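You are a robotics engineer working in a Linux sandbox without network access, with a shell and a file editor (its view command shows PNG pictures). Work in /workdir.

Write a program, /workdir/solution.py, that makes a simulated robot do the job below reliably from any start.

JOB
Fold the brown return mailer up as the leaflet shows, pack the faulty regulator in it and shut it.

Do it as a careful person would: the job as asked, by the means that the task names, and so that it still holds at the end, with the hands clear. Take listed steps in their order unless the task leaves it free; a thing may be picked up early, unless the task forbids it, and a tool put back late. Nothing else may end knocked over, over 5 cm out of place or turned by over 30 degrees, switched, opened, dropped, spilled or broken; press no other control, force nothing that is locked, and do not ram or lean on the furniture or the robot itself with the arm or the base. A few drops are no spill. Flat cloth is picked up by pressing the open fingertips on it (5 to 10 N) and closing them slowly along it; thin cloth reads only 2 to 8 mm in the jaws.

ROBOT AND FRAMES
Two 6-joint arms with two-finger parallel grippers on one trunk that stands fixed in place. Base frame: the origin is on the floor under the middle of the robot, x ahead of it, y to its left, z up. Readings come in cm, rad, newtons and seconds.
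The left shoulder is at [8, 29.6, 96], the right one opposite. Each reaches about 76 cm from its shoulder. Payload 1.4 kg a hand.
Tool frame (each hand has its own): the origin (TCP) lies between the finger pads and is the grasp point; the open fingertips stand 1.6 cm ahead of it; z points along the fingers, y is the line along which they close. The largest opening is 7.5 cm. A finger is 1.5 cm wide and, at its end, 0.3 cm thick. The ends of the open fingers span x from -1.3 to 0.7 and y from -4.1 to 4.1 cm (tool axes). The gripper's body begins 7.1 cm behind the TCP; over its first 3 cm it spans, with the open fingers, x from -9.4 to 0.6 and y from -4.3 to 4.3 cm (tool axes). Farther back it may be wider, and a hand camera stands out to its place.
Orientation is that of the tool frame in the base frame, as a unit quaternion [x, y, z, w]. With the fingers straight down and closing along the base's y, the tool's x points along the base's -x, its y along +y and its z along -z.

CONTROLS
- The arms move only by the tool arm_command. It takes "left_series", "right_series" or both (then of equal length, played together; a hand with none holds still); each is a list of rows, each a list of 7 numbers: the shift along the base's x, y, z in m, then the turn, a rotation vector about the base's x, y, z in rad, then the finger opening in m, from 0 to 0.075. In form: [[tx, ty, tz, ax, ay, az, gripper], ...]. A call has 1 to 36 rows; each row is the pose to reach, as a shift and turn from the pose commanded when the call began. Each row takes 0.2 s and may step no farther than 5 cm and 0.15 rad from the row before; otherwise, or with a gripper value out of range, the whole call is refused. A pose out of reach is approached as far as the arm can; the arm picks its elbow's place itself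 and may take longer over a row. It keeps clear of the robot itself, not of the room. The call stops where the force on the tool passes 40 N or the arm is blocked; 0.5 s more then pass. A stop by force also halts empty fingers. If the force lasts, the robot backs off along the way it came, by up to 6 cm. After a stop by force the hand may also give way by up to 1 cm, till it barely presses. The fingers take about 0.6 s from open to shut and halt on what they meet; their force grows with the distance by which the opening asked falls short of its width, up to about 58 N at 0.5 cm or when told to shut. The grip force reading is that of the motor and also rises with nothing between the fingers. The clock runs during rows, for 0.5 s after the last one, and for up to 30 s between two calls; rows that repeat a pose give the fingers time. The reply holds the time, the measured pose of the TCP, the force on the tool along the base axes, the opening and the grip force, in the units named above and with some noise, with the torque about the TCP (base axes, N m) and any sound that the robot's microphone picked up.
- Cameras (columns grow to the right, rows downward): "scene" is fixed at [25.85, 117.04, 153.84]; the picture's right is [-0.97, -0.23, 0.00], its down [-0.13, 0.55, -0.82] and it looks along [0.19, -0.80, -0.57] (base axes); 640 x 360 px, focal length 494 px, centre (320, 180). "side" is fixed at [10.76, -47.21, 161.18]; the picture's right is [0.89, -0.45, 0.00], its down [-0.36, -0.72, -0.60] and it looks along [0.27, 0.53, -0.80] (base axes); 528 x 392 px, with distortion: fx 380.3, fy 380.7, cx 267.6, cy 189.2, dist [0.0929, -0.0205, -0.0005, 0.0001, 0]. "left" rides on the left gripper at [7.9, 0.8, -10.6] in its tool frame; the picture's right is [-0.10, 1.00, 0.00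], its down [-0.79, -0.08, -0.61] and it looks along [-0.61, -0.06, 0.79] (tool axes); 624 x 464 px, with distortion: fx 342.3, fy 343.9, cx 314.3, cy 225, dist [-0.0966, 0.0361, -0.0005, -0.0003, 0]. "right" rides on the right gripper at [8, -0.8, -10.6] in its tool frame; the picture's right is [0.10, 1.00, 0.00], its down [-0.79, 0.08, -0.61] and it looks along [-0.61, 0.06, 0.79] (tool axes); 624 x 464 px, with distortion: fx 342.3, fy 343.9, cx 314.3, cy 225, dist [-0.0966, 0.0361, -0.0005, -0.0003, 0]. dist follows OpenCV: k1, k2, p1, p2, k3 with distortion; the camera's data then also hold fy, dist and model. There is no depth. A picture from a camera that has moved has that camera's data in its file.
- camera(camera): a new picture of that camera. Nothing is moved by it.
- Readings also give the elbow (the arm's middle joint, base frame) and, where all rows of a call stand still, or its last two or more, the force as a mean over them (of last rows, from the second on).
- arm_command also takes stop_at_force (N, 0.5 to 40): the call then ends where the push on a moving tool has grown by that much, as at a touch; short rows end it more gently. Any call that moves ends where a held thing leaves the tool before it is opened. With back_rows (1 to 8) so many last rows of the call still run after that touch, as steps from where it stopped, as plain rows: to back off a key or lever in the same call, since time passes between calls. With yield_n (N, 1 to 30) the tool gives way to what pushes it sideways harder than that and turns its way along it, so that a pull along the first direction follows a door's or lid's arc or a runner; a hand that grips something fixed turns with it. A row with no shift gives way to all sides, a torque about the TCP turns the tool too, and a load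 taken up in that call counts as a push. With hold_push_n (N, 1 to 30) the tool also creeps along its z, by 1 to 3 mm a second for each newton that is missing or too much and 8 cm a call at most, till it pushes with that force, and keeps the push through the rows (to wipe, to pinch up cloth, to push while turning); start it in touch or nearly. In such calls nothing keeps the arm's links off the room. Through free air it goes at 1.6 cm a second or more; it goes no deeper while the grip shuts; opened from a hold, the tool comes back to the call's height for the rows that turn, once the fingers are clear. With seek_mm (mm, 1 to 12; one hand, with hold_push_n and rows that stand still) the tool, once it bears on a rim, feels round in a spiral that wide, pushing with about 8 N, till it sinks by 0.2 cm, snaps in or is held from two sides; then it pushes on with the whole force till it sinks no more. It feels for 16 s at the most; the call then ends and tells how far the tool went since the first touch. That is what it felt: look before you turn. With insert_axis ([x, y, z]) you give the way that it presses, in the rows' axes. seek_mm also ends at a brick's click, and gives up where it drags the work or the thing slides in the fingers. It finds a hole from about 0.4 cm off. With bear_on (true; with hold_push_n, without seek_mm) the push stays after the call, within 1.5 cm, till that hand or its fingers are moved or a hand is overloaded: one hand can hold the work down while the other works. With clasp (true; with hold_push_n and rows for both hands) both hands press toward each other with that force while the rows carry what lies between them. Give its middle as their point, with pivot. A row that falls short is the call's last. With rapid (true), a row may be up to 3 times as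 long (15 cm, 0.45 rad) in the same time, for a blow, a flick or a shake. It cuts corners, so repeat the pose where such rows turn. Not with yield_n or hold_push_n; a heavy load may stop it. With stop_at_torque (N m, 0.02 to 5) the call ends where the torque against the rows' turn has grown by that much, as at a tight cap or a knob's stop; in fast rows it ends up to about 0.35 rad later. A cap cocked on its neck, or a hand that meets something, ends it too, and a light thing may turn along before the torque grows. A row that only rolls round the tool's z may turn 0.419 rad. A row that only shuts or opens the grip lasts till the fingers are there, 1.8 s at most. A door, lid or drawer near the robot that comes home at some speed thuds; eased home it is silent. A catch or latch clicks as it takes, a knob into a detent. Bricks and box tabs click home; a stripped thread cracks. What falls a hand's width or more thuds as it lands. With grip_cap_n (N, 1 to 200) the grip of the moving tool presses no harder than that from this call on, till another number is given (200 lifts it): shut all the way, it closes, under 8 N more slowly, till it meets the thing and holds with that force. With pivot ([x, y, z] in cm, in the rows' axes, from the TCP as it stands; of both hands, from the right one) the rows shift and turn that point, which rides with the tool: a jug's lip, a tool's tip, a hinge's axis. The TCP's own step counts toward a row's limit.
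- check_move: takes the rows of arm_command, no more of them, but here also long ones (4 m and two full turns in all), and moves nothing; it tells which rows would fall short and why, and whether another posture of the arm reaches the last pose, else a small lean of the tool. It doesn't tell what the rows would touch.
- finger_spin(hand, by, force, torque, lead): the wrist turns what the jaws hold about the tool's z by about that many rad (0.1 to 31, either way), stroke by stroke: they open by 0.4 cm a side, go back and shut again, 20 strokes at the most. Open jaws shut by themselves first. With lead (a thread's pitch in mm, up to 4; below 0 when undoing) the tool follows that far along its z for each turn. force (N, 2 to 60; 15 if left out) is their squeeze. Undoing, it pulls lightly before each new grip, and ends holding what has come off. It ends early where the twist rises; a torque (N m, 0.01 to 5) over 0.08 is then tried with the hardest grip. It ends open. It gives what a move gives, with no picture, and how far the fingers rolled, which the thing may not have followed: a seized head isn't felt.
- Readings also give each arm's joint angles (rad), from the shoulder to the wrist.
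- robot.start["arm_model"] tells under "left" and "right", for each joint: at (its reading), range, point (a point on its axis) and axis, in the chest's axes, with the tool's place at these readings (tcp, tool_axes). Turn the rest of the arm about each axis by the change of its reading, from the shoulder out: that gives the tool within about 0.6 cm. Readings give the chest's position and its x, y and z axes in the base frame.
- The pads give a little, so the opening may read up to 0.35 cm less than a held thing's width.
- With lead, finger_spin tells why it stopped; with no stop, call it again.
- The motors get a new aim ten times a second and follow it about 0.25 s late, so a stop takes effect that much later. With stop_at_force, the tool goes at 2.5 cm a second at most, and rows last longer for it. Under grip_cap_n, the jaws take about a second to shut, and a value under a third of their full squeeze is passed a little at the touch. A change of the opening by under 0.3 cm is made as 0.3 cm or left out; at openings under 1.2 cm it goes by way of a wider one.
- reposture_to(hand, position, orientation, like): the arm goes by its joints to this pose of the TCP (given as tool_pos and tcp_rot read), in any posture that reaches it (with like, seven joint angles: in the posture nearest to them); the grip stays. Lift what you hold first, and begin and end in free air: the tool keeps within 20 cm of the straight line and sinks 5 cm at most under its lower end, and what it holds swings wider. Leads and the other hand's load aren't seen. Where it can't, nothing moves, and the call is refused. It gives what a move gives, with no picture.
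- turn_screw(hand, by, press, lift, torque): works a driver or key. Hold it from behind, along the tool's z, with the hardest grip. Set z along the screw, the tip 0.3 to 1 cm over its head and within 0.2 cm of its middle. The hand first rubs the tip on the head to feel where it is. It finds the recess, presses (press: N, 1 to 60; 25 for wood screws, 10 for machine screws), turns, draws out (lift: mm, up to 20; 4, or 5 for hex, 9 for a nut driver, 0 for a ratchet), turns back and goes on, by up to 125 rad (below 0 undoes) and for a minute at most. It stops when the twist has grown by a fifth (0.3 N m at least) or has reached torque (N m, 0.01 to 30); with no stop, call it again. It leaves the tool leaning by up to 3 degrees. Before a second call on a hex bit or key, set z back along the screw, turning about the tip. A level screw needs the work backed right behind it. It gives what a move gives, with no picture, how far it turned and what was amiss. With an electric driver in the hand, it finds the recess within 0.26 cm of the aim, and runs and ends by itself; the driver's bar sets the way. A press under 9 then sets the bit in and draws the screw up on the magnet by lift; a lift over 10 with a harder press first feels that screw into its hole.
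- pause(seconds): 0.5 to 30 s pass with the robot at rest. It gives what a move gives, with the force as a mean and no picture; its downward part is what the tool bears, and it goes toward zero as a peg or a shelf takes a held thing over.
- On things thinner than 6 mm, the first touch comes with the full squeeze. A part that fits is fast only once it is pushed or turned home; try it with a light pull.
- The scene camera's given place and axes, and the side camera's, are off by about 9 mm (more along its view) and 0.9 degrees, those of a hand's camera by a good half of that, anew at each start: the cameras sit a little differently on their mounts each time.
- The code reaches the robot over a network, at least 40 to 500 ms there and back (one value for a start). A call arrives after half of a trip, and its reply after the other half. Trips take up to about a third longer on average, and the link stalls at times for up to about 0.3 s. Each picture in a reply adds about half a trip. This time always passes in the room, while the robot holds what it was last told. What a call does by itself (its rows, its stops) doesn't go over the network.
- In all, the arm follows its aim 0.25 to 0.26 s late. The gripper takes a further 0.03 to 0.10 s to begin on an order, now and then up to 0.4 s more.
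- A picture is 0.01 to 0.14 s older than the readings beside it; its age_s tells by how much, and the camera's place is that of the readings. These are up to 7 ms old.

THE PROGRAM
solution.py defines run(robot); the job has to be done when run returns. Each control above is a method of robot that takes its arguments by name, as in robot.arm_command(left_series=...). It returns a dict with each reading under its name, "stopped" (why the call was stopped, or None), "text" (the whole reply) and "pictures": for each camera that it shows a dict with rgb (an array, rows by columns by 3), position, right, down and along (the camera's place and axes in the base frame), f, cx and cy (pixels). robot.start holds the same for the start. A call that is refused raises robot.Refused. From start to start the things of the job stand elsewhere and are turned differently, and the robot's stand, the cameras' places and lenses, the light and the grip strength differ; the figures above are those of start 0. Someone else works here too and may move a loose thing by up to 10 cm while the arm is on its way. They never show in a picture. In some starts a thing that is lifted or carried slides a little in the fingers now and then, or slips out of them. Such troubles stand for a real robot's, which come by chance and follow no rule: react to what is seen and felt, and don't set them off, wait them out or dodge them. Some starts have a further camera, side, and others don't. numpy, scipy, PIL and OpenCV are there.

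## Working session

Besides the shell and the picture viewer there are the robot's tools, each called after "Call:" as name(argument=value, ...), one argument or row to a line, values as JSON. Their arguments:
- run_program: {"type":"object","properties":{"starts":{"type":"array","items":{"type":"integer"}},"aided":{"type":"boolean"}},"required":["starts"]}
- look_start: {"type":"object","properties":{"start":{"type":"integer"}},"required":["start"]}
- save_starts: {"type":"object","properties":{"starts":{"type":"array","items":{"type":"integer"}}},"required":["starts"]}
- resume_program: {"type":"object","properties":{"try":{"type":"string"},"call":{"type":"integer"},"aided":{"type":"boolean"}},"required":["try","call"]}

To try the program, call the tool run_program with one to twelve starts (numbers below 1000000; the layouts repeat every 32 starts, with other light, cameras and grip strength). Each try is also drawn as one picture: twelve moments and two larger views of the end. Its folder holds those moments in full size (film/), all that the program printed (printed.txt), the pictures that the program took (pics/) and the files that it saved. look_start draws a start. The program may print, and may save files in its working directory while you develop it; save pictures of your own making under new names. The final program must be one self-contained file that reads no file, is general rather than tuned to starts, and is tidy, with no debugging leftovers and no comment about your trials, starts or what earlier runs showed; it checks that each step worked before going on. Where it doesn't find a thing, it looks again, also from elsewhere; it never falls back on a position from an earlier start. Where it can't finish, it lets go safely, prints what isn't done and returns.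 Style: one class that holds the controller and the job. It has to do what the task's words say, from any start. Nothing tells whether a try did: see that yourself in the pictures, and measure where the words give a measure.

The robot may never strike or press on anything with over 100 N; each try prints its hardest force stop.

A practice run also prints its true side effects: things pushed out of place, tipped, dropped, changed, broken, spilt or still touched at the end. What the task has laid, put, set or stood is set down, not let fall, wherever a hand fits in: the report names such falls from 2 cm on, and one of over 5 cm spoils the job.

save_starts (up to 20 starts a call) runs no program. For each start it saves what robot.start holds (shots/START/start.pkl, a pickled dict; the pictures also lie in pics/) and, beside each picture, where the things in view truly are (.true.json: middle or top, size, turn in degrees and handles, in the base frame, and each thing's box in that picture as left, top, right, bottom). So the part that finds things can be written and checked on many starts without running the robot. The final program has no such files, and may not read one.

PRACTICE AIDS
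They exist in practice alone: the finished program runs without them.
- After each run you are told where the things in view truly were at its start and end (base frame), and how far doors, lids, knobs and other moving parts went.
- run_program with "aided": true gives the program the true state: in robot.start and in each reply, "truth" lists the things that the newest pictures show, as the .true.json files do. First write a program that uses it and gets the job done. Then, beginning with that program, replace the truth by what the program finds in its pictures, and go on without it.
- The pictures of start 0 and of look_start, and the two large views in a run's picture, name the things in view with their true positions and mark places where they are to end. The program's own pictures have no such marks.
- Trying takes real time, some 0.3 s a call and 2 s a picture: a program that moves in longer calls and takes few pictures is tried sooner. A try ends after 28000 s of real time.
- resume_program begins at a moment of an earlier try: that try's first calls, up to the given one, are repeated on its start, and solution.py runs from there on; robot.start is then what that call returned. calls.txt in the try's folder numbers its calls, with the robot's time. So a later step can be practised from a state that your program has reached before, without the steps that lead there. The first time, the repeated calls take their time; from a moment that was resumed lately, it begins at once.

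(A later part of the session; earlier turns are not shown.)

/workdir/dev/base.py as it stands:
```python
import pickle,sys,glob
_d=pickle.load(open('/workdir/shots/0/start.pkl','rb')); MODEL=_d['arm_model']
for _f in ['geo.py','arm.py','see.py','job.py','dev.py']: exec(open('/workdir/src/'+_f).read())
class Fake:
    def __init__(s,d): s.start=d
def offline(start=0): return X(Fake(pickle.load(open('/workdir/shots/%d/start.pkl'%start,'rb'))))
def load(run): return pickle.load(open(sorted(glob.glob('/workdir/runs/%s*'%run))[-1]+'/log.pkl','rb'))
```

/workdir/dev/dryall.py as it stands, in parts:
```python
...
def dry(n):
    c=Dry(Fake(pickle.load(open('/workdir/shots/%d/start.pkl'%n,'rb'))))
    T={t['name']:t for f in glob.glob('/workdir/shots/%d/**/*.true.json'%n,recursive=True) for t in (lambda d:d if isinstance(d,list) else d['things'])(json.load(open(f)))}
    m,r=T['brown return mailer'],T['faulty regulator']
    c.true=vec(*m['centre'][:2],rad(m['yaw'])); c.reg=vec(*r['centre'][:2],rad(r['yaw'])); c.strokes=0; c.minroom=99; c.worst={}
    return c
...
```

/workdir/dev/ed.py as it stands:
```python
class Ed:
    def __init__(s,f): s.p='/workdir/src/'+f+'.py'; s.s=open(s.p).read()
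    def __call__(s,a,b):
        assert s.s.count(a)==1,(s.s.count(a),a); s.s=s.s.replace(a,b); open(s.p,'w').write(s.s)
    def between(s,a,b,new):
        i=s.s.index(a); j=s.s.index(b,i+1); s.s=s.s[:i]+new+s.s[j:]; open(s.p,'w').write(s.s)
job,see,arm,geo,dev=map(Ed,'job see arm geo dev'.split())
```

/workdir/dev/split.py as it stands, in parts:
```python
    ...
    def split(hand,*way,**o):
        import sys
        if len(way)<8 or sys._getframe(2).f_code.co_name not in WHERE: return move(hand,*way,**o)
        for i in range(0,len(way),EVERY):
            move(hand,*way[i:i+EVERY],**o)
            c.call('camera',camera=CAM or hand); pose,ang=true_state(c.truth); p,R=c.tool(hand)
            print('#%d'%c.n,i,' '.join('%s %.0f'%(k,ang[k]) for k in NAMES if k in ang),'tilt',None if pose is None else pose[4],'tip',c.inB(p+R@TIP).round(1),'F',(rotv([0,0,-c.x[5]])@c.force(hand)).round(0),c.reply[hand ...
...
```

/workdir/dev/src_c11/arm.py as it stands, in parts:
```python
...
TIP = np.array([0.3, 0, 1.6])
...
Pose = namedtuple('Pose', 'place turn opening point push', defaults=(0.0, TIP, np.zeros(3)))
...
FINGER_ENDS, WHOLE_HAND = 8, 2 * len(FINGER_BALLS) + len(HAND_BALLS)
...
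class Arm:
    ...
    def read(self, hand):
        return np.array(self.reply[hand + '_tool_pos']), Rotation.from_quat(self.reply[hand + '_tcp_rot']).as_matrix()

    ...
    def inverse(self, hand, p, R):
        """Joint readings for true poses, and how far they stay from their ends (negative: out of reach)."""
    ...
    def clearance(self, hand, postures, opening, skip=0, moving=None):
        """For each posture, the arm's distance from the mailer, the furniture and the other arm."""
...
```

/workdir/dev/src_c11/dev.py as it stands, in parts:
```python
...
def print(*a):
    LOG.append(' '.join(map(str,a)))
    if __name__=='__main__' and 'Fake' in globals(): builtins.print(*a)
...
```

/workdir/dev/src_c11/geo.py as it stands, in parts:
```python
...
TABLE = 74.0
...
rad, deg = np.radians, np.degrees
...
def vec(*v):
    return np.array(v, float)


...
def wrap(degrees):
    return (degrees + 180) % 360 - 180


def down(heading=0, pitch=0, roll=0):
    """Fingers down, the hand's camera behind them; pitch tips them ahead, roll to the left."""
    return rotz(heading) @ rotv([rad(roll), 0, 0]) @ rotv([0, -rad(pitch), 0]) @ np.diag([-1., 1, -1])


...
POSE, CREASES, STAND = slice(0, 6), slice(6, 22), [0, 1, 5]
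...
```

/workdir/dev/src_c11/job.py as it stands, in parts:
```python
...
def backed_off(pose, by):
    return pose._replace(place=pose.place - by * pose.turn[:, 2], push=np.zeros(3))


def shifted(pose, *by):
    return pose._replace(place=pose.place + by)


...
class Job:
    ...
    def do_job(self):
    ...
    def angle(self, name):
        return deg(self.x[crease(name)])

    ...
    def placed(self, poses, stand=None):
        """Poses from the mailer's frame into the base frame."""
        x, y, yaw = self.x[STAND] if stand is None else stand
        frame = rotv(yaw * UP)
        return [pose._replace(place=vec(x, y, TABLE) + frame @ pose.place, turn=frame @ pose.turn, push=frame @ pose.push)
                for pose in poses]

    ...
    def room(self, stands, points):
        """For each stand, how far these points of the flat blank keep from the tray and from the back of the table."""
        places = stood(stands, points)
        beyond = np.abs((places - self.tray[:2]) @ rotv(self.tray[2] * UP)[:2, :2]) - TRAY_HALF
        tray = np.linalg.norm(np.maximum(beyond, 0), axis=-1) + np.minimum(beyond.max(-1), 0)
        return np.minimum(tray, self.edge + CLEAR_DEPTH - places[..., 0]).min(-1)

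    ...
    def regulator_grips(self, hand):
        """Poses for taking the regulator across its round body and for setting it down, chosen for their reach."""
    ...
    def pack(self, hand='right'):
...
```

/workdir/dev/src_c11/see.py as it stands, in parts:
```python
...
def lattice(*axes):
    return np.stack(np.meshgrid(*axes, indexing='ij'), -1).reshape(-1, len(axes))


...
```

```bash
cd /workdir && sed -n 305,587p src/job.py
```

```text
        pitch = np.interp(np.linalg.norm(out), [42, 50, 58], [12, 20, 30])
        return Pose(vec(*place, TABLE + CARD + height), down(deg(np.arctan2(out[1], out[0])), pitch),
                    point=vec(0.6, 0, 1.6), push=-force * UP)

    def finger_paths(self, change):
        """The share of this change that one stroke can make, and the path of each hand's fingertip."""
        stand, spots = self.x[STAND], lattice(np.arange(-20, 21, 1.5), np.arange(-10, 27, 1.5))
        spots = spots[inland(spots) > 1.6]
        for share in (1.4, 1.2, 1, 0.8, 0.65, 0.5, 0.4, 0.3, 0.2, 0.1):
            paths = stood(stand + np.outer(np.linspace(0, share, 10), change), spots)
            slipped = stood(stand + np.outer(np.linspace(0, share, 10), change) / 2, spots)
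            slipped = (slipped - stand[:2]) @ rotv(stand[2] * UP)[:2, :2]
            usable = (inland(slipped).min(0) > 1.2) & (paths[..., 0].min(0) > self.edge + 2)
            reach = [np.linalg.norm(paths - self.arm[hand]['point'][0, :2], axis=-1) for hand in HANDS]
            left, right = (np.flatnonzero(usable & (far.max(0) < 57) & (far.min(0) > 27)) for far in reach)
            apart = np.linalg.norm(spots[left, None] - spots[right], axis=-1)
            abreast = (paths[..., 1][:, left, None] - paths[..., 1][:, None, right]).min(0)
            score = np.minimum(apart, 24) + 0.2 * np.minimum(abreast, 20) - 0.1 * (reach[0].max(0)[left, None] + reach[1].max(0)[right])
            score[(apart < 17) | (abreast < 10)] = -np.inf
            if score.size and np.isfinite(score.max()):
                i, j = np.unravel_index(score.argmax(), score.shape)
                return change * share, {'left': paths[:, left[i]], 'right': paths[:, right[j]]}
        middle = self.at(0, 4.5, 0)[:2]
        change = np.r_[5 * unit((self.edge + 10, 10) - middle), 0]
        return change, {'left' if middle[1] > 0 else 'right': np.linspace(middle, middle + change[:2], 10)}

    def drag(self, change, force=7):
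        """One stroke with fingertips pressed on the blank, which follows about two thirds of the way."""
        stand, (change, paths), ways = self.x[STAND], self.finger_paths(change), {}
        print('  drag', change * (1, 1, 57.3), *(path[0] for path in paths.values()))  # DEV
        self.withdraw()
        for hand, path in paths.items():
            poses = [self.pressing_pose(hand, path[0], height, push) for height, push in ((5, 0), (0.8, 0), (0, 4), (0, force))]
            poses += [self.pressing_pose(hand, place, 0, force) for place in path[1:]]
            ways[hand] = self.plan(hand, poses + [self.pressing_pose(hand, path[-1], height) for height in (0.8, 5)], 'floor')
        for hand, way in ways.items():
            self.travel(hand, way.pop(0))
        self.look(hand)
        if self.off(stand) > 1.5:
            return
        self.go({hand: way[:-2] for hand, way in ways.items()}, step=1.5)
        self.go({hand: [way[-2], *[(*way[-2][:2], 2)] * 3, (*way[-1][:2], 2)] for hand, way in ways.items()}, step=2)
        self.expect(STAND, stand + 0.67 * change, (2, 2, rad(8)))
        for hand in HANDS:
            self.park(hand)
        self.overview('left', (0, 4, 0))

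    # ---- front and back walls

    def peel_tuck(self, hand='left', upto=48):
        """Pin the lid just inside the crease with one finger and curl the flap up with the other."""
        squeeze, press = 12 + self.attempt, -25 * UP

        def pose(roll, opening, height=0.0, push=0 * UP, span=5.7):
            return Pose(vec(-3, 20.92, CARD + height), down(0, 12, roll), opening, vec(0.5, -span / 2 - 0.1, 1.6), push)
        poses = [pose(-3, 6.6, 3, span=6.6), pose(-3.5, 6.6, 0, -5 * UP, 6.6), pose(-3.5, 6.6, 0, press)]
        poses += [pose(roll, 4.3, 0, press - (0, (squeeze - 9) * (roll >= 0), 0)) for roll in np.r_[-3.5, 0, 2, 4, np.linspace(8, upto, 8)]]
        poses += [pose(upto, 7.5, 0, -5 * UP, 7.5), pose(upto, 7.5, 1, span=7.5), pose(upto / 2, 7.5, 7, span=7.5)]
        self.lay_out(6)
        touch, pin, pinch, *way = self.approach(hand, lambda: poses, 'tuck', grip_cap_n=squeeze)
        self.move(hand, touch, touch, pin, step=0.6)
        self.move(hand, *[pinch] * 6)
        self.move(hand, *way[:-3], *[way[-4]] * 8)
        self.peek(hand)  # DEV
        self.move(hand, *way[-3:], step=1.5, grip_cap_n=200)
        self.look(hand, tuck=self.angle('tuck') + 18)

    def pin_floor(self, hand, place, turn, force=18):
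        touch = Pose(vec(*place, CARD), turn, push=-4 * UP)
        above, *way = self.approach(hand, lambda: [backed_off(touch, 8), backed_off(touch, 1), touch, touch, touch._replace(push=-force * UP)])
        self.move(hand, above, step=2)
        self.move(hand, *way, step=0.6)

    def behind_back_wall(self, a, radius=4.45, lean=55, force=0.0):
        """The shut fingers so far from the wall's crease, behind the wall or the lid that prolongs it."""
        R, t = self.panel('back', back=a)
        return Pose(R @ (-3, 5.645 + radius, -np.interp(a, [120, 170], [0.5, 0.2])) + t, down(0, 15, -lean), push=force * R[:, 2])

    def push_back_wall(self, poses, pinned, ending, seconds, **guesses):
        """With the floor pinned at this y, lead the left hand through the poses, resting before the last few."""
        worker, holder = HANDS
        self.approach(worker, poses, 'back')
        stand = self.x[STAND]
        self.pin_floor(holder, (-1, pinned), down(0, 20, 55))
        if self.off(stand) > 2:
            raise Hitch('the mailer has moved')
        way = self.plan(worker, self.placed(poses()), 'back')[1:]
        self.move(worker, *way[:-ending], step=1.5)
        self.wait(seconds)
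        self.peek(worker)  # DEV
        self.move(worker, *way[-ending:])
        self.expect(crease('back'), rad(guesses['back']), rad(5))
        self.lift_off(holder)
        self.park(holder)
        self.overview(worker, (0, 5, 8), **guesses)

    def raise_back_wall(self):
        """Lift the lid by its tuck and reach in under it, so that the wall's crease gives and not the lid's."""
        def poses():
            edge = self.on_panel('tuck', (-3, 26.6, 0))[1]
            way = [Pose(vec(-3, edge + ahead, height), down(0, 15, -45)) for ahead, height in ((3, 5), (1.2, 1.3), (-0.3, 0.5))]
            steps = [(9, 19.6, 45), (17, 19.3, 50), (25, 18.9, 58), (33, 18, 66), (33, 14.6, 68), (32, 11.3, 68), (31, 8.5, 68)]
            steps += [(a, np.interp(a, [30, 90], [8.5, 7]), np.interp(a, [40, 100], [68, 54]), 3) for a in np.arange(36, 112, 5)]
            steps += [(95, 7, 56), (80, 7, 60), (65, 7.5, 64), (50, 8, 66), (35, 10, 66)]
            return way + [self.behind_back_wall(*step) for step in steps]
        if self.angle('back') + self.angle('lid') < 10:
            self.lay_out(6)
        self.push_back_wall(poses, 0.5, 5, 8, back=60, lid=10, tuck=self.angle('tuck'))

    def fold_back_wall(self):
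        """Swing wall and lid far over and keep them there, so that they spring back to upright."""
        def poses():
            steps = [(a, np.interp(a, [60, 110], [7, 4.45]), np.interp(a, [40, 70, 110, 150], [65, 58, 50, 30]),
                      np.interp(a, [60, 115, 150], [0, 5, 10])) for a in np.arange(156, min(self.angle('back'), 90) - 12, -5)[::-1]]
            steps += [(a, 4.45, lean) for a, lean in ((148, 33), (138, 39), (125, 45), (110, 52), (95, 55), (80, 55))]
            way = [self.behind_back_wall(*step) for step in steps]
            return [shifted(way[0], 0, 5, 1), *way, Pose(vec(-3, 14, 6), down(0, 15, -55))]
        self.push_back_wall(poses, -4, 7, 25, back=89, lid=0, tuck=self.angle('tuck'), backearL=-30, backearR=-30)

    def front_grip(self, hand, a, pitch, reach=2.0, opening=0.0, press=0.0):
        """The front wall between the fingers, the hand leaning to its own side."""
        s = -1 if hand == 'left' else 1
        R, t = self.panel('front', front=a)
        turn = R @ self.panel('front', front=90)[0].T @ down(90 + s * 90, pitch)
        return Pose(R @ (s * 3.5, -5.645 - reach, 0) + t, turn, opening, push=-press * UP)

    def check_pinch(self, hand):
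        print('   pinch', self.reply[hand + '_width'])  # DEV
        if not 0.08 < self.reply[hand + '_width'] < 1.2:
            raise Hitch('the fingers did not take the card')

    def carried(self, pose, goal):
        """The poses by which a hand that holds the mailer so lifts it to another stand."""
        change = change_of(self.x[STAND], goal)
        change[:2] = change[:2] @ rotv(self.x[5] * UP)[:2, :2]
        lifted = [self.placed([shifted(pose, 0, 0, 0.8)], share * change)[0] for share in np.linspace(0, 1, 14)]
        return [shifted(pose, 0, 0, -TABLE) for pose in lifted + self.placed([pose], change)]

    def hold_tuck(self, hand):
        """Pinch the top of the upright lid, and take the mailer back to its first stand if it has strayed."""
        goal = self.first_stand()

        def poses():
            way = [self.flap_grip('L', 'tuck', (2, 24), 15, self.angle('tuck'), out, opening)
                   for out, opening in ((8, 5), (4, 5), (0, 5), (0, 0), (0, 0), (0, 0))]
            return way + (self.carried(way[-1], goal) if self.off(goal) > 3.5 else [])
        way = self.approach(hand, poses, 'floor', True)
        self.move(hand, *way[:5], step=1.5)
        self.check_pinch(hand)
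        if way[5:]:
            self.expect(STAND, goal, (0.7, 0.7, rad(3)))
            self.move(hand, *way[5:], step=1.5, turn=0.08, carrying=True)

    def tipped(self, holder, pivot, axis, angle, lift=0.3):
        """The holder's command that tips the mailer about this line on the table."""
        (p, R), turn = self.aim[holder], rotv(rad(angle) * rotv(self.x[5] * UP) @ axis)
        return self.at(*pivot) + turn @ (p - self.at(*pivot)) + lift * UP, turn @ R, None

    def raise_front_wall(self):
        """Tip the mailer back by its lid, slide one finger under the front wall, pinch that and turn it past upright."""
        holder, hand = HANDS

        def pose(a, reach=2.3, opening=0.0, press=0.0):
            return self.front_grip('left', a, 32, reach, opening, press)

        def poses():
            pinch = pose(40)
            low = pinch._replace(place=vec(-3.5, -8.6, 1.0), opening=6.5, point=finger(-1, 6.5))
            way = [shifted(low, 0, -4.5, 4), shifted(low, 0, -4, 0.2), low]
            way += [Pose(low.place + (pinch.place - low.place) * k, low.turn, 6.5 * (1 - k), finger(-1, 6.5 * (1 - k))) for k in np.linspace(0.2, 1, 5)]
            way += [pinch] * 3 + [pose(a, press=5) for a in np.linspace(45, 98, 9)]
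            return way + [pose(a) for a in (90, 75, 60)] + [pose(60, opening=3.5)] * 3 + [pose(60, 9, 3.5)]
        self.hold_tuck(holder)
        outside, under, *way = self.approach(hand, poses, 'front', True)
        held = *self.aim[holder], None
        self.go({holder: [self.tipped(holder, (0, 5.8, 0), (-1, 0, 0), (26 + 2 * self.attempt) * (self.angle('front') < 20), 0.6)], hand: [outside]}, step=1)
        self.move(hand, under, step=1)
        self.peek(hand)  # DEV
        self.move(holder, held, step=1)
        self.release(holder)
        self.move(hand, *way[:-16], step=1.5)
        self.check_pinch(hand)
        self.park(holder)
        self.move(hand, *way[-16:-7], step=1.5)
        self.wait(12)
        self.peek(hand)  # DEV
        self.move(hand, *way[-7:], step=1.5)
        self.look(hand, front=57)

    def hold_front(self, hand, pitch=25):
        """Pinch the front wall, set it upright and press the mailer on the table at its second stand."""
        if self.holder == hand:
            return
        self.release(other_hand(hand))
        self.park(other_hand(hand))
        goal = self.second_stand()

        def poses():
            rest, wide = max(self.angle('front'), 62), np.interp(self.angle('front'), [45, 58, 85], [5.2, 4, 3.2])
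            way = [self.front_grip(hand, rest, pitch, *grip) for grip in ((10, wide), (6, wide), (2, wide), (2, 0), (2, 0), (2, 0))]
            way += [self.front_grip(hand, a, pitch, press=press) for a, press in zip(np.linspace(rest, 91, 5), np.linspace(4, 14, 5))]
            if self.off(goal) < 3:
                return way
            moved = self.carried(self.front_grip(hand, 91, pitch), goal)
            return way[:-2] + moved + [moved[-1]._replace(push=way[-1].push)]
        way = self.approach(hand, poses, 'front' if self.off(goal) < 3 else 'floor', True)
        self.move(hand, *way[:5], step=1.5)
        self.check_pinch(hand)
        self.holder = hand
        if self.off(goal) >= 3:
            self.expect(STAND, goal, (0.7, 0.7, rad(3)))
        self.expect(crease('front'), rad(91), rad(2))
        self.move(hand, *way[5:], step=1.5, turn=0.08, carrying=True)
        self.overview(other_hand(hand))

    # ---- ears and side walls

    def fold_ear(self, wall, side):
        hand, s, name = WORKER[side], SIDE[side], wall + 'ear' + side

        def pose(a, behind=0.0):
            R, t = self.panel(name, **{name: a})
            if wall == 'front':
                turn = down(90, 20, s * np.interp(a, [30, 120], [40, 30]))
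            else:
                turn = down(90 - s * np.interp(a, [0, 90], [0, 25]), np.interp(a, [-30, 20, 110, 145], [5, 5, 3, 15]), s * 54)
            offset = ((BLADE - TIP) @ turn.T @ R[:, 2]).max() + CARD / 2 + behind
            return Pose(R @ (s * 12.7, -7.7 if wall == 'front' else 7.7, -offset) + t, turn, push=2 * R[:, 2])

        def poses():
            rest = self.angle(name)
            begin, end = pose(rest, 1.5), pose(70)
            if wall == 'back' and rest < 20:
                begin = pose(rest)._replace(place=self.on_panel(name, (s * 14.1, 7.7, 0)) + (-1.5 * s, 2, 0))
                rest = max(rest, 0)
            way = map(pose, np.linspace(rest, 152 + 3 * self.attempt, 14))
            return [backed_off(begin, 4), begin, *way, pose(115), pose(90), end, backed_off(end, 6)]
        self.hold_front(other_hand(hand))
        way = self.approach(hand, poses, name)
        self.move(hand, *way[:-4])
        self.wait(8)
        self.peek(hand)  # DEV
        self.move(hand, *way[-4:])
        self.look(hand, **{name: 90}, **({'back': self.angle('back')} if wall == 'back' else {}))

    def square_back_wall(self, side):
        """Nudge the back wall upright, with one finger behind the lid's wing."""
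        hand, s = WORKER[side], SIDE[side]

        def pose(a, behind=0.0):
            place = self.on_panel('wing' + side, (s * 8.8, 16, -CARD / 2 - behind), back=a)
            return Pose(place, down(90 + s * 90, 60), 6.0, finger(-s, 6.0))

        def poses():
            begin, end = pose(self.angle('back'), 2), pose(88, 2)
            return [backed_off(begin, 8), begin, pose(self.angle('back')), pose(95), end, backed_off(end, 8)]
        way = self.approach(hand, poses, 'back')
        self.move(hand, *way[:-2], step=1.5)
        self.wait(5)
        self.move(hand, *way[-2:], step=2)
        self.expect(crease('back'), rad(90), rad(2))

    def lock_side(self, side):
        """A side wall holds once both its tabs have clicked into the floor."""
        if self.clicks < 2:
            self.roll_in(side)
        if self.clicks:
            self.press_ridge(side)
        if self.clicks >= 2 - self.attempt // 2:
            self.fixed += [name + side for name in ('outer', 'top', 'inner', 'frontear', 'backear')]

    def roll_in(self, side):
        """Get under a side, raise it, roll its inner wall over the ears and stroke that down till the tabs click."""
        hand, holder, s = WORKER[side], other_hand(WORKER[side]), SIDE[side]
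        outer, top, inner = (name + side for name in ('outer', 'top', 'inner'))

        def pose(a, bend, opening=0.0, force=3.0, behind=0.0, reach=3.0):
            R, t = self.panel(inner, **{outer: a, top: max(bend - 20, 0) / 2, inner: bend - max(bend - 20, 0) / 2})
            place = R @ (s * (15.305 + reach), -1.3, -CARD / 2 - behind) + t
            lean = np.interp(a + bend, [50, 110, 180, 225], [48, 22, 18, 0])
            return Pose(np.maximum(place, (-99, -99, 1.2)), down(90, 24, s * lean), opening, finger(s, opening), force * R[:, 2])

        def behind_outer(a, behind=0.0):
```

```bash
cd /workdir && cat src/arm.py && cat src/dev.py && cat dev/b.py dev/full.py dev/dryall.py
```

```text
STIFFNESS = np.array([250, 350, 250, 20, 22, 18.])
JOINTS = [0, 1, 3, 4, 5, 6]
ELBOW_STRAIGHT, SHOULDER_AHEAD, WRIST_LINK = 0.24, 2.0, 7.39
KNUCKLE = np.array([-4.4, 0, -16.64])
TIP = np.array([0.3, 0, 1.6])
MOUNTING_PLATE = np.array([[-12, -46, 77], [17, 46, 87]])
TILTS = np.array([(0, 0, 0)] + [rotz(way) @ (rad(tilt), 0, 0) for tilt in (4, 8, 12, 17, 22, 28) for way in range(0, 360, 30)])
PITCHES = np.outer(rad(np.arange(-28, 29, 4)), (0, 1, 0))
Pose = namedtuple('Pose', 'place turn opening point push', defaults=(0.0, TIP, np.zeros(3)))
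# Balls that cover a finger (at no opening) and the rest of the hand: x, y, z in the tool frame and radius.
FINGER_BALLS = np.array([(-0.3, 0.15, 0.9, 0.7), (-0.8, 0.3, -0.7, 1.1), (-0.5, 0.6, -2.6, 1.2), (-2.9, 0.6, -2.6, 1.2),
                         (-0.7, 0.9, -5, 1.5), (-3.1, 0.9, -5, 1.5), (-5.5, 0.9, -5.2, 1.5), (-7.6, 0.9, -6, 1.2)])
HAND_BALLS = np.array([(x, y, -9, 2.3) for x in (-7.4, -4.4, -1.4) for y in (-2.3, 2.3)]
                      + [(x, y, -7.9, 1) for x in (-8.6, -5.8, -3, -0.2) for y in (-3.7, 3.7)]
                      + [(-4.4, 0, -13, 3.3), (-4.4, 0, -17, 3.6), (1.5, 0, -12.5, 1), (4.5, 0, -12, 1), (8.3, 0, -11.3, 2.1)])
FINGER_ENDS, WHOLE_HAND = 8, 2 * len(FINGER_BALLS) + len(HAND_BALLS)


class Hitch(Exception):
    """A step did not go as planned."""


class Unfinished(Exception):
    """A step failed at every attempt."""


class Arm:
    def start_arms(self, robot):
        self.robot, self.reply = robot, robot.start
        chest = np.array(self.reply['chest position'])
        self.arm = {}
        self.reply['arm_model'] = self.reply.get('arm_model') or MODEL  # DEV
        for hand, model in self.reply['arm_model'].items():
            self.arm[hand] = dict(at=np.array(model['at'])[JOINTS], range=np.array(model['range'])[JOINTS],
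                                  point=np.array(model['point'])[JOINTS] + chest, axis=unit(np.array(model['axis'])[JOINTS]),
                                  tcp=np.array(model['tcp']) + chest,
                                  turn=Rotation.from_matrix(np.array(model['tool_axes']).T).as_matrix())
        self.aim = {hand: self.read(hand) for hand in HANDS}
        self.opening = {hand: self.reply[hand + '_width'] for hand in HANDS}
        self.obstacles, self.adrift, self.random = {'mounting plate': MOUNTING_PLATE}, set(HANDS), np.random.default_rng(0)
        self.holder, self.clicks, self.attempt = None, 0, 0

    # ---- kinematics

    def read(self, hand):
        return np.array(self.reply[hand + '_tool_pos']), Rotation.from_quat(self.reply[hand + '_tcp_rot']).as_matrix()

    def joints(self, hand):
        return np.array(self.reply[hand + '_joint angles'])[JOINTS]

    def force(self, hand):
        return np.array(self.reply[hand + '_contact_force'])

    def forward(self, hand, q):
        """Place and turn of the tool, with the axis and a point of each joint."""
        arm, R, t, axes, points = self.arm[hand], np.eye(3), np.zeros(3), [], []
        for axis, point, angle in zip(arm['axis'], arm['point'], q - arm['at']):
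            axes.append(R @ axis)
            points.append(R @ point + t)
            turn = rotv(axis * angle)
            t, R = t + R @ (point - turn @ point), R @ turn
        return R @ arm['tcp'] + t, R @ arm['turn'], np.array(axes), np.array(points)

    def inverse(self, hand, p, R):
        """Joint readings for true poses, and how far they stay from their ends (negative: out of reach)."""
        arm = self.arm[hand]
        base, shoulder, elbow, wrist, knuckle, _ = arm['point']
        upper, fore = np.linalg.norm(elbow - shoulder), np.linalg.norm(wrist - elbow)
        out = p + R @ KNUCKLE - (*base[:2], shoulder[2])
        ahead, mirror = unit(out * (1, 1, 0)), np.sign(arm['axis'][0, 2])
        pitch = np.arctan2((R[..., 2] * ahead).sum(-1), R[..., 2, 2]) % (2 * np.pi)
        sway = np.arccos(np.clip(mirror * (R[..., 2] * np.cross(UP, ahead)).sum(-1), -1, 1))
        across = np.cos(pitch)[..., None] * ahead - np.sin(pitch)[..., None] * UP
        r = (out * ahead).sum(-1) - SHOULDER_AHEAD - WRIST_LINK * np.sin(pitch)
        h = out[..., 2] - WRIST_LINK * np.cos(pitch)
        bend = (r * r + h * h - upper ** 2 - fore ** 2) / (2 * upper * fore)
        crook = np.arccos(np.clip(bend, -1, 1))
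        lift = np.arctan2(r, h) - np.arctan2(fore * np.sin(crook), upper + fore * np.cos(crook))
        q = np.stack([mirror * np.arctan2(ahead[..., 1], ahead[..., 0]), lift, crook + ELBOW_STRAIGHT, pitch - lift - crook - ELBOW_STRAIGHT,
                      sway, -mirror * np.arctan2((R[..., 1] * across).sum(-1), (R[..., 0] * across).sum(-1))], -1) - self.x[OFFSET[hand]]
        low, high = arm['range'].T
        return q, np.minimum(np.minimum(q - low, high - q).min(-1), 2 * (0.99 - bend))

    def misreading(self, hand, x):
        return x[OFFSET[hand]] + x[PLAY[hand]]

    def tool(self, hand, x=None):
        """Where the tool truly is, by the estimate."""
        q, (p, R) = self.joints(hand), self.read(hand)
        before, after = self.forward(hand, q), self.forward(hand, q + self.misreading(hand, self.x if x is None else x))
        return p + after[0] - before[0], after[1] @ before[1].T @ R

    def aim_for(self, hand, p, R, point, push):
        """The pose to command so that this point of the tool is truly at p and pushes with that force."""
        q = self.inverse(hand, p - R @ point, R)[0]
        at, turn, axes, points = self.forward(hand, q + self.x[OFFSET[hand]])
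        after = self.forward(hand, q - 0.7 * self.x[PLAY[hand]] + np.cross(axes, p - points) @ push / 100 / STIFFNESS)
        return p - R @ point + after[0] - at, after[1] @ turn.T @ R

    def plan(self, hand, poses, moving=None, pinch=False):
        """Commands for poses in the base frame, each tilted as little as keeps the arm within reach and clear.

        The crease named as moving, and all that it carries, is meant to be touched.
        A pinch keeps one tilt throughout, and that in the plane of the pads.
        """
        place, turn, opening, point, push = (np.array(column) for column in zip(*poses))
        tilts = PITCHES if pinch else TILTS
        R = Rotation.from_rotvec(tilts).as_matrix()
        R = turn[:, None] @ R if pinch else R @ turn[:, None]
        q, margin = self.inverse(hand, place[:, None] - (R @ point[:, None, :, None])[..., 0], R)
        gap = self.clearance(hand, q.reshape(-1, 6), opening.max(), FINGER_ENDS, moving).reshape(margin.shape)
        cost = deg(np.linalg.norm(tilts, axis=1)) ** 2 / 30 + 400 * np.maximum(0.12 - margin, 0) + 8 * np.maximum(1 - gap, 0) ** 2
        change = deg(np.linalg.norm(tilts[:, None] - tilts, axis=-1)) ** 2 * (1000 if pinch else 0.25)
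        for i in range(len(poses) - 1, 0, -1):
            cost[i - 1] += (cost[i] + change).min(1)
        chosen = [cost[0].argmin()]
        for row in cost[1:]:
            chosen.append((row + change[chosen[-1]]).argmin())
        picked = np.arange(len(poses)), chosen
        self.planned = deg(np.linalg.norm(tilts[chosen], axis=1)).max(), margin[picked].min(), gap[picked].min()  # DEV
        if self.planned[0] > 13 or self.planned[2] < 0: print('   plan', hand, moving, 'tilt %.0f margin %.2f gap %.1f' % self.planned, gap[picked].argmin(), len(poses))  # DEV
        if margin[picked].min() < 0.02:
            raise Hitch('out of reach')
        return [(*self.aim_for(hand, place[i], R[i, k], point[i], push[i]), opening[i]) for i, k in enumerate(chosen)]

    # ---- free paths

    def balls(self, hand, postures, opening):
        """Centres (for each posture) and radii of the balls that cover an arm; the fingers come first."""
        arm, R, t, links = self.arm[hand], np.eye(3)[None], np.zeros((1, 3)), []
        for axis, point, angles in zip(arm['axis'], arm['point'], (postures - arm['at']).T):
            turn = Rotation.from_rotvec(np.outer(angles, axis)).as_matrix()
            t, R = t + (R @ (point - turn @ point)[..., None])[..., 0], R @ turn
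            links.append((R, t))
        finger = FINGER_BALLS + (0, opening / 2, 0, 0)
        tool = np.vstack([np.stack([finger, finger * (1, -1, 1, 1)], 1).reshape(-1, 4), HAND_BALLS])
        _, _, elbow, wrist, knuckle, _ = arm['point']
        crook = 6 * unit(np.cross(wrist - elbow, arm['axis'][2]))
        parts = ((5, arm['tcp'] + tool[:, :3] @ arm['turn'].T, tool[:, 3]),
                 (3, np.array([knuckle + 2.5 * arm['axis'][4], (knuckle + wrist) / 2]), [4.4, 4]),
                 (2, np.linspace(wrist, elbow + crook, 6), np.linspace(4.3, 6, 6)))
        centres = [points @ links[link][0].transpose(0, 2, 1) + links[link][1][:, None] for link, points, _ in parts]
        return np.concatenate(centres, 1), np.concatenate([radii for _, _, radii in parts])

    def clearance(self, hand, postures, opening, skip=0, moving=None):
        """For each posture, the arm's distance from the mailer, the furniture and the other arm."""
        centres, radii = self.balls(hand, postures + self.x[OFFSET[hand]], opening)
        centres, radii, other = centres[:, skip:], radii[skip:], other_hand(hand)
        others, other_radii = self.balls(other, self.joints(other)[None] + self.x[OFFSET[other]], self.opening[other])
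        gaps = [centres[..., 2] - TABLE, distance_to_panels(panel_frames(self.x), centres, moving),
                (np.linalg.norm(centres[:, :, None] - others, axis=-1) - other_radii).min(-1) - 1.8]
        for low, high in self.obstacles.values():
            gaps.append(np.linalg.norm(centres - np.clip(centres, low, high), axis=-1))
        return (np.min(gaps, 0) - radii).min(1)

    def route(self, hand, goal, opening, margin=3.0):
        """Postures that lead to the goal through free air: the shortest way over random stations."""
        start, (low, high) = self.joints(hand), self.arm[hand]['range'].T
        random, scale = self.random, np.array([45, 45, 30, 15, 15, 8.])
        stations = start + random.uniform(-0.1, 1.1, (160, 1)).clip(0, 1) * (goal - start)
        stations += random.uniform(0.15, 1, (160, 1)) * random.normal((0, -0.4, 0.1, -0.2, 0, 0), (.3, .3, .3, .35, .3, .2), (160, 6))
        stations = np.clip(stations, low + (0.1, 0.1, 0.5, 0.1, 0.1, 0.1), high - 0.1)
        stations = np.vstack([start, goal, stations[self.clearance(hand, stations, opening) > margin][:60]])
        length = np.linalg.norm((stations[:, None] - stations) * scale, axis=-1) + 3
        tight, cost, checked = self.clearance(hand, stations[:2], opening), length.copy(), set()
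        while True:
            came_from = dijkstra(cost, indices=1, return_predecessors=True)[1]
            path = [0]
            while path[-1] != 1:
                path.append(came_from[path[-1]])
            fresh = {(min(a, b), max(a, b)) for a, b in zip(path, path[1:])} - checked
            if not fresh or len(checked) > 400:
                return stations[path]
            for a, b in fresh:
                postures = np.linspace(stations[a], stations[b], int(length[a, b] / 1.5) + 2)
                from_ends = np.linalg.norm((postures[:, None] - stations[:2]) * scale, axis=-1)
                wanted = np.minimum(margin, (tight - 0.3 + 0.15 * from_ends).min(1))
                cost[a, b] = cost[b, a] = length[a, b] + 30 * np.maximum(wanted - self.clearance(hand, postures, opening), 0).sum()
            checked |= fresh

    # ---- motion

    def call(self, control, **arguments):
        self.reply = {**self.reply, **getattr(self.robot, control)(**arguments)}
        self.clicks += sum(line.count('click') for line in self.reply['text'].splitlines() if line.startswith('heard'))
        self.note(control, arguments)  # DEV

    def wait(self, seconds):
        self.call('pause', seconds=seconds)

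    def rows(self, hand, way, step, turn):
        (p0, R0), g0, rows = self.aim[hand], self.opening[hand], []
        for p1, R1, g1 in way:
            p1, R1, g1 = p0 if p1 is None else p1, R0 if R1 is None else R1, g0 if g1 is None else g1
            swing = logr(R1 @ R0.T)
            count = int(max(1, np.ceil(np.linalg.norm(p1 - p0) / step), np.ceil(np.linalg.norm(swing) / turn)))
            rows += [(p0 + (p1 - p0) * s, rotv(swing * s) @ R0, g0 + (g1 - g0) * s) for s in np.arange(1, count + 1) / count]
            p0, R0, g0 = p1, R1, g1
        return rows

    def go(self, ways, step=3.0, turn=0.13, carrying=False, **options):
        """Lead each hand through its list of (place, turn, opening); card that slips off a finger is no reason to stop."""
        series = {hand: self.rows(hand, way, step, turn) for hand, way in ways.items()}
        count = max(map(len, series.values()))
        series = {hand: [rows[int(np.ceil((i + 1) * len(rows) / count)) - 1] for i in range(count)] for hand, rows in series.items()}
        for first in range(0, count, 36):
            call = {}
            for hand, rows in series.items():
                p0, R0 = self.aim[hand]
                call[hand + '_series'] = [[*((p - p0) / 100).tolist(), *logr(R @ R0.T).tolist(), float(np.clip(g, 0, 7.5)) / 100]
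                                          for p, R, g in rows[first:first + 36]]
            self.call('arm_command', **call, **options)
            stopped = self.reply['stopped'] or ''
            short = stopped or 'out of reach' in self.reply['text']
            wanted = {hand: series[hand][first:] if hand in series else [(*self.aim[hand], self.opening[hand])] for hand in HANDS}
            for hand in HANDS:
                if hand in series and not short:
                    p, R, self.opening[hand] = wanted[hand][:36][-1]
                    self.aim[hand] = p, R
                elif hand in series or stopped:
                    self.aim[hand], self.opening[hand] = self.read(hand), self.reply[hand + '_width']
                    self.adrift.add(hand)
            self.restate()  # DEV
            if 'left the tool' in stopped and not carrying:
                row = int(re.search(r'row (\d+)', stopped)[1])
                return self.go({hand: way[row:] or way[-1:] for hand, way in wanted.items()}, step + 0.1, turn + 0.005, **options)
            if short:
                raise Hitch(stopped or 'a hand fell short of its aim')

    def move(self, hand, *way, **options):
        self.go({hand: way}, **options)

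    def insist(self, hand, pose, most=1.5):
        """Make up for what the soft joints give under load, by no more than so far."""
        begin = self.aim[hand][0]
        for _ in range(3):
            p, R = self.tool(hand)
            miss = pose.place - p - R @ pose.point
            if np.linalg.norm(miss) < 0.15:
                return
            shift = self.aim[hand][0] + miss - begin
            self.move(hand, (begin + shift * min(1, most / np.linalg.norm(shift)), None, None))

    def travel(self, hand, target, **options):
        """Go to the target round whatever is in the way. After a stop, the commanded pose is named anew there."""
        p, R, opening = target
        opening = self.opening[hand] if opening is None else opening
        stations, way = self.route(hand, self.inverse(hand, p, R)[0] + self.x[OFFSET[hand]], max(opening, self.opening[hand])), []
        for a, b in zip(stations, stations[1:]):
            fine = [self.forward(hand, q)[:2] for q in np.linspace(a, b, 12)]
            need = max(max(np.linalg.norm(u[0] - v[0]) / 4, np.linalg.norm(logr(u[1] @ v[1].T)) / 0.125) for u, v in zip(fine, fine[1:]))
            way += [(*self.forward(hand, q)[:2], None) for q in np.linspace(a, b, int(11 * need) + 2)[1:]]
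        way = [(p1, R1, None if i < 2 else opening) for i, (p1, R1, _) in enumerate(way[:-1])] + [(p, R, opening)]
        self.move(hand, *way, step=4.5, turn=0.14, **options)
        if hand in self.adrift:
            self.call('reposture_to', hand=hand, position=p.tolist(), orientation=Rotation.from_matrix(R).as_quat().tolist(),
                      like=self.reply[hand + '_joint angles'])
            self.adrift.remove(hand)
            self.restate()  # DEV
import pickle,builtins
LOG=[]
def print(*a):
    LOG.append(' '.join(map(str,a)))
    if __name__=='__main__' and 'Fake' in globals(): builtins.print(*a)
np.set_printoptions(precision=2, suppress=True, linewidth=170)
TRUE={'front wall':'front','back wall':'back','lid':'lid','tuck flap':'tuck'}
for _w,_s in (('left','L'),('right','R')):
    TRUE.update({_w+' outer wall':'outer'+_s,_w+' wall top':'top'+_s,_w+' inner wall':'inner'+_s,_w+' lid wing':'wing'+_s,_w+' front ear':'frontear'+_s,_w+' back ear':'backear'+_s})
def true_state(truth):
    ang={TRUE[t['name'][20:]]:t['now'] for t in truth or [] if 'now' in t and t['name'][20:] in TRUE}
    m=[t for t in truth or [] if t['name']=='brown return mailer']; pose=None
    if m:
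        pose=np.r_[m[0]['centre'],m[0]['yaw'],m[0]['tilt']]
        if m[0]['tilt']==0:
            ys=[]
            for t in truth:
                k=TRUE.get(t['name'][20:])
                if k in('outerL','outerR','front','back') or (k in('topL','topR','innerL','innerR','lid','tuck')):
                    a=AXIS[PANEL[k]]; ys.append(wrap(deg(np.arctan2(t['axis'][1],t['axis'][0])-np.arctan2(a[1],a[0]))-pose[3]))
            if ys: pose[3]+=np.clip(np.median(ys),-.5,.5)
    return pose,ang
class Dev:
    n=0; stage=0; last={}; truth=None; seen=(0,0,0,0); found=None; surprise=0; PEEK=True
    def start_dev(self):
        self.log=[]
        if 'RESUME' in globals():
            self.__dict__.update(pickle.loads(RESUME)); self.stage_count=0; self.truth=[]; self.stage=globals().get('STAGE',self.stage)
    def state(self): return pickle.dumps({k:v for k,v in self.__dict__.items() if k not in('log','robot','reply','arm','truth')})
    def note(self,control,args):
        self.n+=1; r=self.reply; kw={}
        if control=='camera':
            self.truth=r.get('truth'); kw=dict(cam=args['camera'],tag='',pic=r['pictures'][args['camera']],truth=self.truth)
        else:
            extra=[l for l in r['text'].split('\n') if not l.startswith(('left_','right_','clock','chest')) and 'joints allow' not in l and 'stops so far' not in l]
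            if extra: print('  #%d'%self.n,[l[:110] for l in extra])
        import sys; f=sys._getframe(); st=[]
        while f: st.append(f.f_code.co_name); f=f.f_back
        self.log.append(dict(kind='pic' if kw else 'move',n=self.n,state=self.state(),stack=st[2:8],r={k:v for k,v in r.items() if k not in('pictures','arm_model')},**kw))
    def restate(self):
        if self.log: self.log[-1]['state']=self.state()
    def save(self):
        pickle.dump(self.log,open('log.pkl','wb')); open('log.txt','w').write('\n'.join(LOG)+'\n'); builtins.print(self.stage,self.n,LOG[-1][:150])
    def changes(self,ang):
        ch={k:ang[k] for k in PANEL if k in ang and abs(ang[k]-self.last.get(k,0))>2.5}; self.last=dict(self.last,**ch)
        return ' '.join('%s %.0f'%kv for kv in ch.items())
    def peek(self,cam):
        if not self.PEEK or self.truth is None: return
        self.call('camera',camera=cam); pose,ang=true_state(self.truth); self.log[-1]['tag']='peek'
        print('#%d peek'%self.n,cam[0],'' if pose is None or not pose[4] else 'tilt %d'%pose[4],self.changes(ang),'F',rotv([0,0,-self.x[5]])@self.force(cam),'w',self.reply[cam+'_width']); self.restate()
    def trouble(self):
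        import traceback,sys
        print('   at #%d'%self.n,'>'.join(f.name for f in traceback.extract_tb(sys.exc_info()[2])[1:]))
    def compare(self,cam,guesses):
        pose,ang=true_state(self.truth); s=''
        if pose is not None:
            s='err(%.1f %.1f %.1f)%s '%(self.x[0]-pose[0],self.x[1]-pose[1],wrap(deg(self.x[5])-pose[3]),' t%d'%pose[4] if pose[4] else '')
        s+=self.changes(ang)+' | '+' '.join('%s%s=%.0f'%(k,'' if abs(self.angle(k)-ang.get(k,self.angle(k)))<6 else '!(%.0f)'%ang[k],self.angle(k)) for k in list(PANEL)[1:] if k in guesses or abs(self.angle(k)-ang.get(k,self.angle(k)))>6)
        print('#%d'%self.n,cam[0],'(%.1f %.1f %.0f)'%(*self.x[:2],deg(self.x[5])),s,'%d/%d %d%%%d s%.0f'%(*(self.seen+(0,0))[:4],self.surprise),'' if self.found is None else 'f%.2f'%self.found[1]); self.found=None; self.restate()
    def compare_regulator(self):
        t=[t for t in self.truth or [] if 'faulty' in t['name'] and 'centre' in t]
        print('#%d reg'%self.n,self.regulator*(1,1,57.3),np.array(self.label),t and (t[0]['centre'],t[0]['yaw'],t[0]['tilt'])); self.restate()
    def inB(self,p): return rotv([0,0,-self.x[5]])@(p-np.r_[self.x[:2],TABLE])
    def achieve(self,task,work,done=None,**creases):
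        self.stage_count=getattr(self,'stage_count',0)+1
        if self.stage_count<self.stage: return
        if self.stage_count>globals().get('LAST',99): raise SystemExit
        self.stage=self.stage_count
        Job.achieve(self,task,work,done,**creases)
class X(Dev,Job,Arm,See):
    def __init__(self,robot):
        self.start_arms(robot); self.start_estimate(); self.start_dev()
"""b.py exp.py [RUN CALL]: build solution.py from src + experiment, optionally with the state of an earlier try"""
import sys,pickle,glob
d=pickle.load(open('/workdir/shots/0/start.pkl','rb'))
src='MODEL=%r\n'%d['arm_model']
if len(sys.argv)>2:
    r=sorted(glob.glob('/workdir/runs/%s*'%sys.argv[2]))[-1]
    e=[e for e in pickle.load(open(r+'/log.pkl','rb')) if e['n']==int(sys.argv[3])][0]
    src+='RESUME=%r\n'%e['state']; print(r,e['kind'],e['r']['clock'])
if len(sys.argv)>4: src+='STAGE=%s\n'%sys.argv[4]
if len(sys.argv)>5: src+='LAST=%s\n'%sys.argv[5]
src+=''.join(open('/workdir/src/'+f).read()+'\n' for f in ['geo.py','arm.py','see.py','job.py','dev.py'])+open('/workdir/dev/'+sys.argv[1]).read()
compile(src,'s','exec'); open('/workdir/solution.py','w').write(src)
def run(robot):
    c=X(robot)
    try: c.do_job()
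    except SystemExit: pass
    finally: c.save()
"""offline dry run of the whole job with ideal physics: reach, clearance, strokes"""
exec(open('/workdir/dev/base.py').read())
import json,io,contextlib,time,os
class Refused(Exception): pass
Fake.Refused=Refused
class Dry(X):
    adrift=property(lambda s:set(),lambda s,v:None)
    def note(s,*a,**k): pass
    def restate(s): pass
    def wait(s,t): pass
    def check_pinch(s,h): pass
    def insist(s,*a): pass
    def picture(s,h): return None
    def find_label(s,p): return s.regulator
    def calibrate(s,v): pass
    def look(s,h,**g):
        for k,v in g.items(): s.x[crease(k)]=rad(v)
    def overview(s,h,target=(0,2,5),**g):
        s.look(h,**g); s.look_from_afar(h,s.at(*target),32)
    def take_stock(s,*n): s.look_from_afar(WORKER.get(n[0][-1],"left"),s.at(*s.on_panel(n[0],CORNERS[PANEL[n[0]]].mean(0)*(1,1,0))),32)
    def find_mailer(s,*g,**k): 
        if s.tray is None: s.err=np.abs(change_of(s.x[STAND],s.true)*(1,1,57.3)); s.x[STAND]=s.true
    def find_regulator(s):
        if s.regulator is None: s.regulator=s.reg
        s.look_from_afar('right',vec(*s.regulator[:2],77),22,pitch=-8)
        s.obstacles['regulator']=vec(*s.regulator[:2]-4,TABLE),vec(*s.regulator[:2]+4,TABLE+3.8)
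    def drag(s,c,**k):
        X.drag(s,c); s.strokes+=1; s.minroom=min(s.minroom,s.room(s.x[STAND],OUTLINE))
    def go(s,ways,**k):
        for h,w in ways.items():
            rows=s.rows(h,w,3,.13); p,R,g=rows[-1]; s.aim[h]=p,R; s.opening[h]=g
            q=s.inverse(h,p,R)[0]+s.x[OFFSET[h]]
            s.reply=dict(s.reply); s.reply[h+'_tool_pos']=p; s.reply[h+'_tcp_rot']=Rotation.from_matrix(R).as_quat(); s.reply[h+'_joint angles']=np.insert(q,2,0); s.reply[h+'_width']=5.08 if g==0 and sys._getframe(2).f_code.co_name=='pack' else g
            s.clicks=2
    def plan(s,h,poses,moving=None,*a,**k):
        f=sys._getframe(1); f=f.f_back if f.f_code.co_name=='approach' else f
        try: return X.plan(s,h,poses,moving,*a,**k)
        finally:
            key=f.f_code.co_name+str(f.f_locals.get('name',f.f_locals.get('side','')))+h[0]
            s.worst[key]=s.planned
def dry(n):
    c=Dry(Fake(pickle.load(open('/workdir/shots/%d/start.pkl'%n,'rb'))))
    T={t['name']:t for f in glob.glob('/workdir/shots/%d/**/*.true.json'%n,recursive=True) for t in (lambda d:d if isinstance(d,list) else d['things'])(json.load(open(f)))}
    m,r=T['brown return mailer'],T['faulty regulator']
    c.true=vec(*m['centre'][:2],rad(m['yaw'])); c.reg=vec(*r['centre'][:2],rad(r['yaw'])); c.strokes=0; c.minroom=99; c.worst={}
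    return c
if __name__=='__main__':
  for n in map(int,sys.argv[1:]):
    c=dry(n); out=io.StringIO(); t=time.time()
    with contextlib.redirect_stdout(out): c.do_job()
    out.write('\n'.join(LOG)); LOG.clear(); L=out.getvalue().split('\n'); open('/workdir/dev/dry%d.txt'%n,'w').write(out.getvalue())
    print(n,'err',c.err.round(),'e%.0f'%c.edge,'A',c.first_stand()[:2],'B',c.second_stand()*(1,1,57.3),'str',c.strokes,'room %.1f'%c.minroom,'%.0fs'%(time.time()-t),[l for l in L if l.startswith('Not done')],
          ' '.join('%s:%.0f/%.2f/%.1f'%(k,*v) for k,v in c.worst.items() if v[0]>17 or v[1]<.05 or v[2]<-1 or 'roll' in k))
```

```bash
cd /workdir && cat > dev/e1.py <<'EOF'
exec(open('/workdir/dev/ed.py').read())
job("(26 + 2 * self.attempt) * (self.angle('front') < 20)", "(30 + self.attempt) * (self.angle('front') < 20)")
job("""                     Pose(vec(0, -0.3, 1.17), down(180 + skew, pitch)))
                    for turned, skew, pitch in lattice([0, 180], [-25, -12, 0, 12, 25], [20, 30, 40])), key=rating)""",
"""                     Pose(vec(0, -0.3, 1.17), down(180 + skew + twist, pitch)))
                    for twist, turned, skew, pitch in lattice([0, -12], [0, 180], [-25, -12, 0, 12, 25], [20, 30, 40])), key=rating)""")
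EOF
python3 dev/e1.py; cat > dev/pg.py <<'EOF'
import sys
sys.argv=['x']+sys.argv[1:]
src=open('/workdir/dev/dryall.py').read().split("if __name__")[0]
exec(src)
for n in map(int,sys.argv[1:]):
    c=dry(n)
    def rg(hand,c=c):
        t,p=Job.regulator_grips(c,hand)
        poses=[t,backed_off(t,6),*c.placed([p,shifted(p,0,-1,6.5)])]
        q,m=c.inverse(hand,np.array([p.place-p.turn@TIP for p in poses]),np.array([p.turn for p in poses]))
        z=p.turn[:,2]; zt=t.turn[:,2]
        builtins.print(n,'B',c.x[STAND]*(1,1,57.3),'reg',c.regulator*(1,1,57.3),'put head %.0f pitch %.0f'%(deg(np.arctan2(z[1],z[0]))%360,deg(np.arccos(-z[2]))),'skew %.0f'%(wrap(2*deg(np.arctan2(zt[1],zt[0])-c.regulator[2]))/2),'margin',m,'gaps',[c.clearance(hand,q[2:],6.5,k) for k in (FINGER_ENDS,WHOLE_HAND)])
        raise SystemExit
    c.regulator_grips=rg
    try:
        with contextlib.redirect_stdout(io.StringIO()) as o: c.do_job()
    except SystemExit: builtins.print(o.getvalue().split('\n')[-2])
EOF
timeout 500 python3 dev/pg.py 15 23 20 21
```

```text
15 B [ 41.17  16.   -82.92] reg [ 50.5   -6.   151.01] put head 156 pitch 40 skew -12 margin [0.75 0.62 1.08 1.11] gaps [array([-0.07,  0.55]), array([2.67, 4.76])]
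23 B [ 42.    11.   -84.01] reg [ 58.2  -8.5 -45. ] put head 168 pitch 40 skew 0 margin [0.16 0.14 1.1  1.11] gaps [array([-0. ,  0.5]), array([1.01, 3.27])]
20 B [ 41.79  13.   -83.74] reg [ 60.   -11.6  126.01] put head 180 pitch 40 skew 12 margin [0.3  0.36 0.92 0.92] gaps [array([-0.6 ,  0.64]), array([-0.6 ,  1.97])]
21 B [ 42.    11.   -84.01] reg [ 47.3 -27.8   5. ] put head 143 pitch 40 skew -25 margin [0.81 0.7  1.21 1.37] gaps [array([-0.07,  0.78]), array([4.19, 6.15])]
```

```bash
cd /workdir && cat > dev/e1.py <<'EOF'
exec(open('/workdir/dev/ed.py').read())
job.between("    def regulator_grips(self, hand):","    def pack(self", '''    def regulator_grips(self, hand):
        """Poses for taking the regulator across its round body and for setting it down, chosen for their reach and room."""
        def grips(turned, skew, twist, pitch):
            return (Pose(vec(*self.regulator[:2], TABLE + 1.3), down(deg(self.regulator[2]) + turned + skew, pitch), 7.5),
                    Pose(vec(0, -0.3, 1.17), down(180 + skew - twist, pitch)))

        def rating(choice):
            take, put = grips(*choice)
            poses = [take, backed_off(take, 6), *self.placed([put, shifted(put, 0, -1, 6.5)])]
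            q, margin = self.inverse(hand, np.array([p.place - p.turn @ TIP for p in poses]), np.array([p.turn for p in poses]))
            hand_gap, wrist_gap = (self.clearance(hand, q[2:], 6.5, skip).min() for skip in (FINGER_ENDS, WHOLE_HAND))
            return min(margin.min(), 0.3) + 0.15 * min(hand_gap, 1) + 0.06 * min(wrist_gap, 3) - 0.004 * choice[2]
        return grips(*max(lattice([0, 180], [-25, -12, 0, 12, 25], [0, 10, 20], [20, 30, 40]), key=rating))

''')
EOF
cat dev/ed.py; python3 dev/e1.py; grep -n "def pack" src/job.py; timeout 500 python3 dev/pg.py 15 23 20 21
```

```text
class Ed:
    def __init__(s,f): s.p='/workdir/src/'+f+'.py'; s.s=open(s.p).read()
    def __call__(s,a,b):
        assert s.s.count(a)==1,(s.s.count(a),a); s.s=s.s.replace(a,b); open(s.p,'w').write(s.s)
    def between(s,a,b,new):
        i=s.s.index(a); j=s.s.index(b,i+1); s.s=s.s[:i]+new+s.s[j:]; open(s.p,'w').write(s.s)
job,see,arm,geo,dev=map(Ed,'job see arm geo dev'.split())
651:    def packed(self):
668:    def pack(self, hand='right'):
15 B [ 41.17  16.   -82.92] reg [ 50.5   -6.   151.01] put head 158 pitch 40 skew -12 margin [0.75 0.62 1.08 1.09] gaps [array([-0.07,  0.53]), array([2.41, 4.52])]
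23 B [ 42.    11.   -84.01] reg [ 58.2  -8.5 -45. ] put head 172 pitch 40 skew 12 margin [0.56 0.67 1.06 1.07] gaps [array([0.06, 0.52]), array([0.47, 2.83])]
20 B [ 41.79  13.   -83.74] reg [ 60.   -11.6  126.01] put head 172 pitch 40 skew 12 margin [0.3  0.36 1.08 1.08] gaps [array([0.06, 0.52]), array([0.49, 2.86])]
21 B [ 42.    11.   -84.01] reg [ 47.3 -27.8   5. ] put head 155 pitch 40 skew -25 margin [0.81 0.7  1.19 1.26] gaps [array([-0.07,  0.56]), array([2.74, 4.81])]
```

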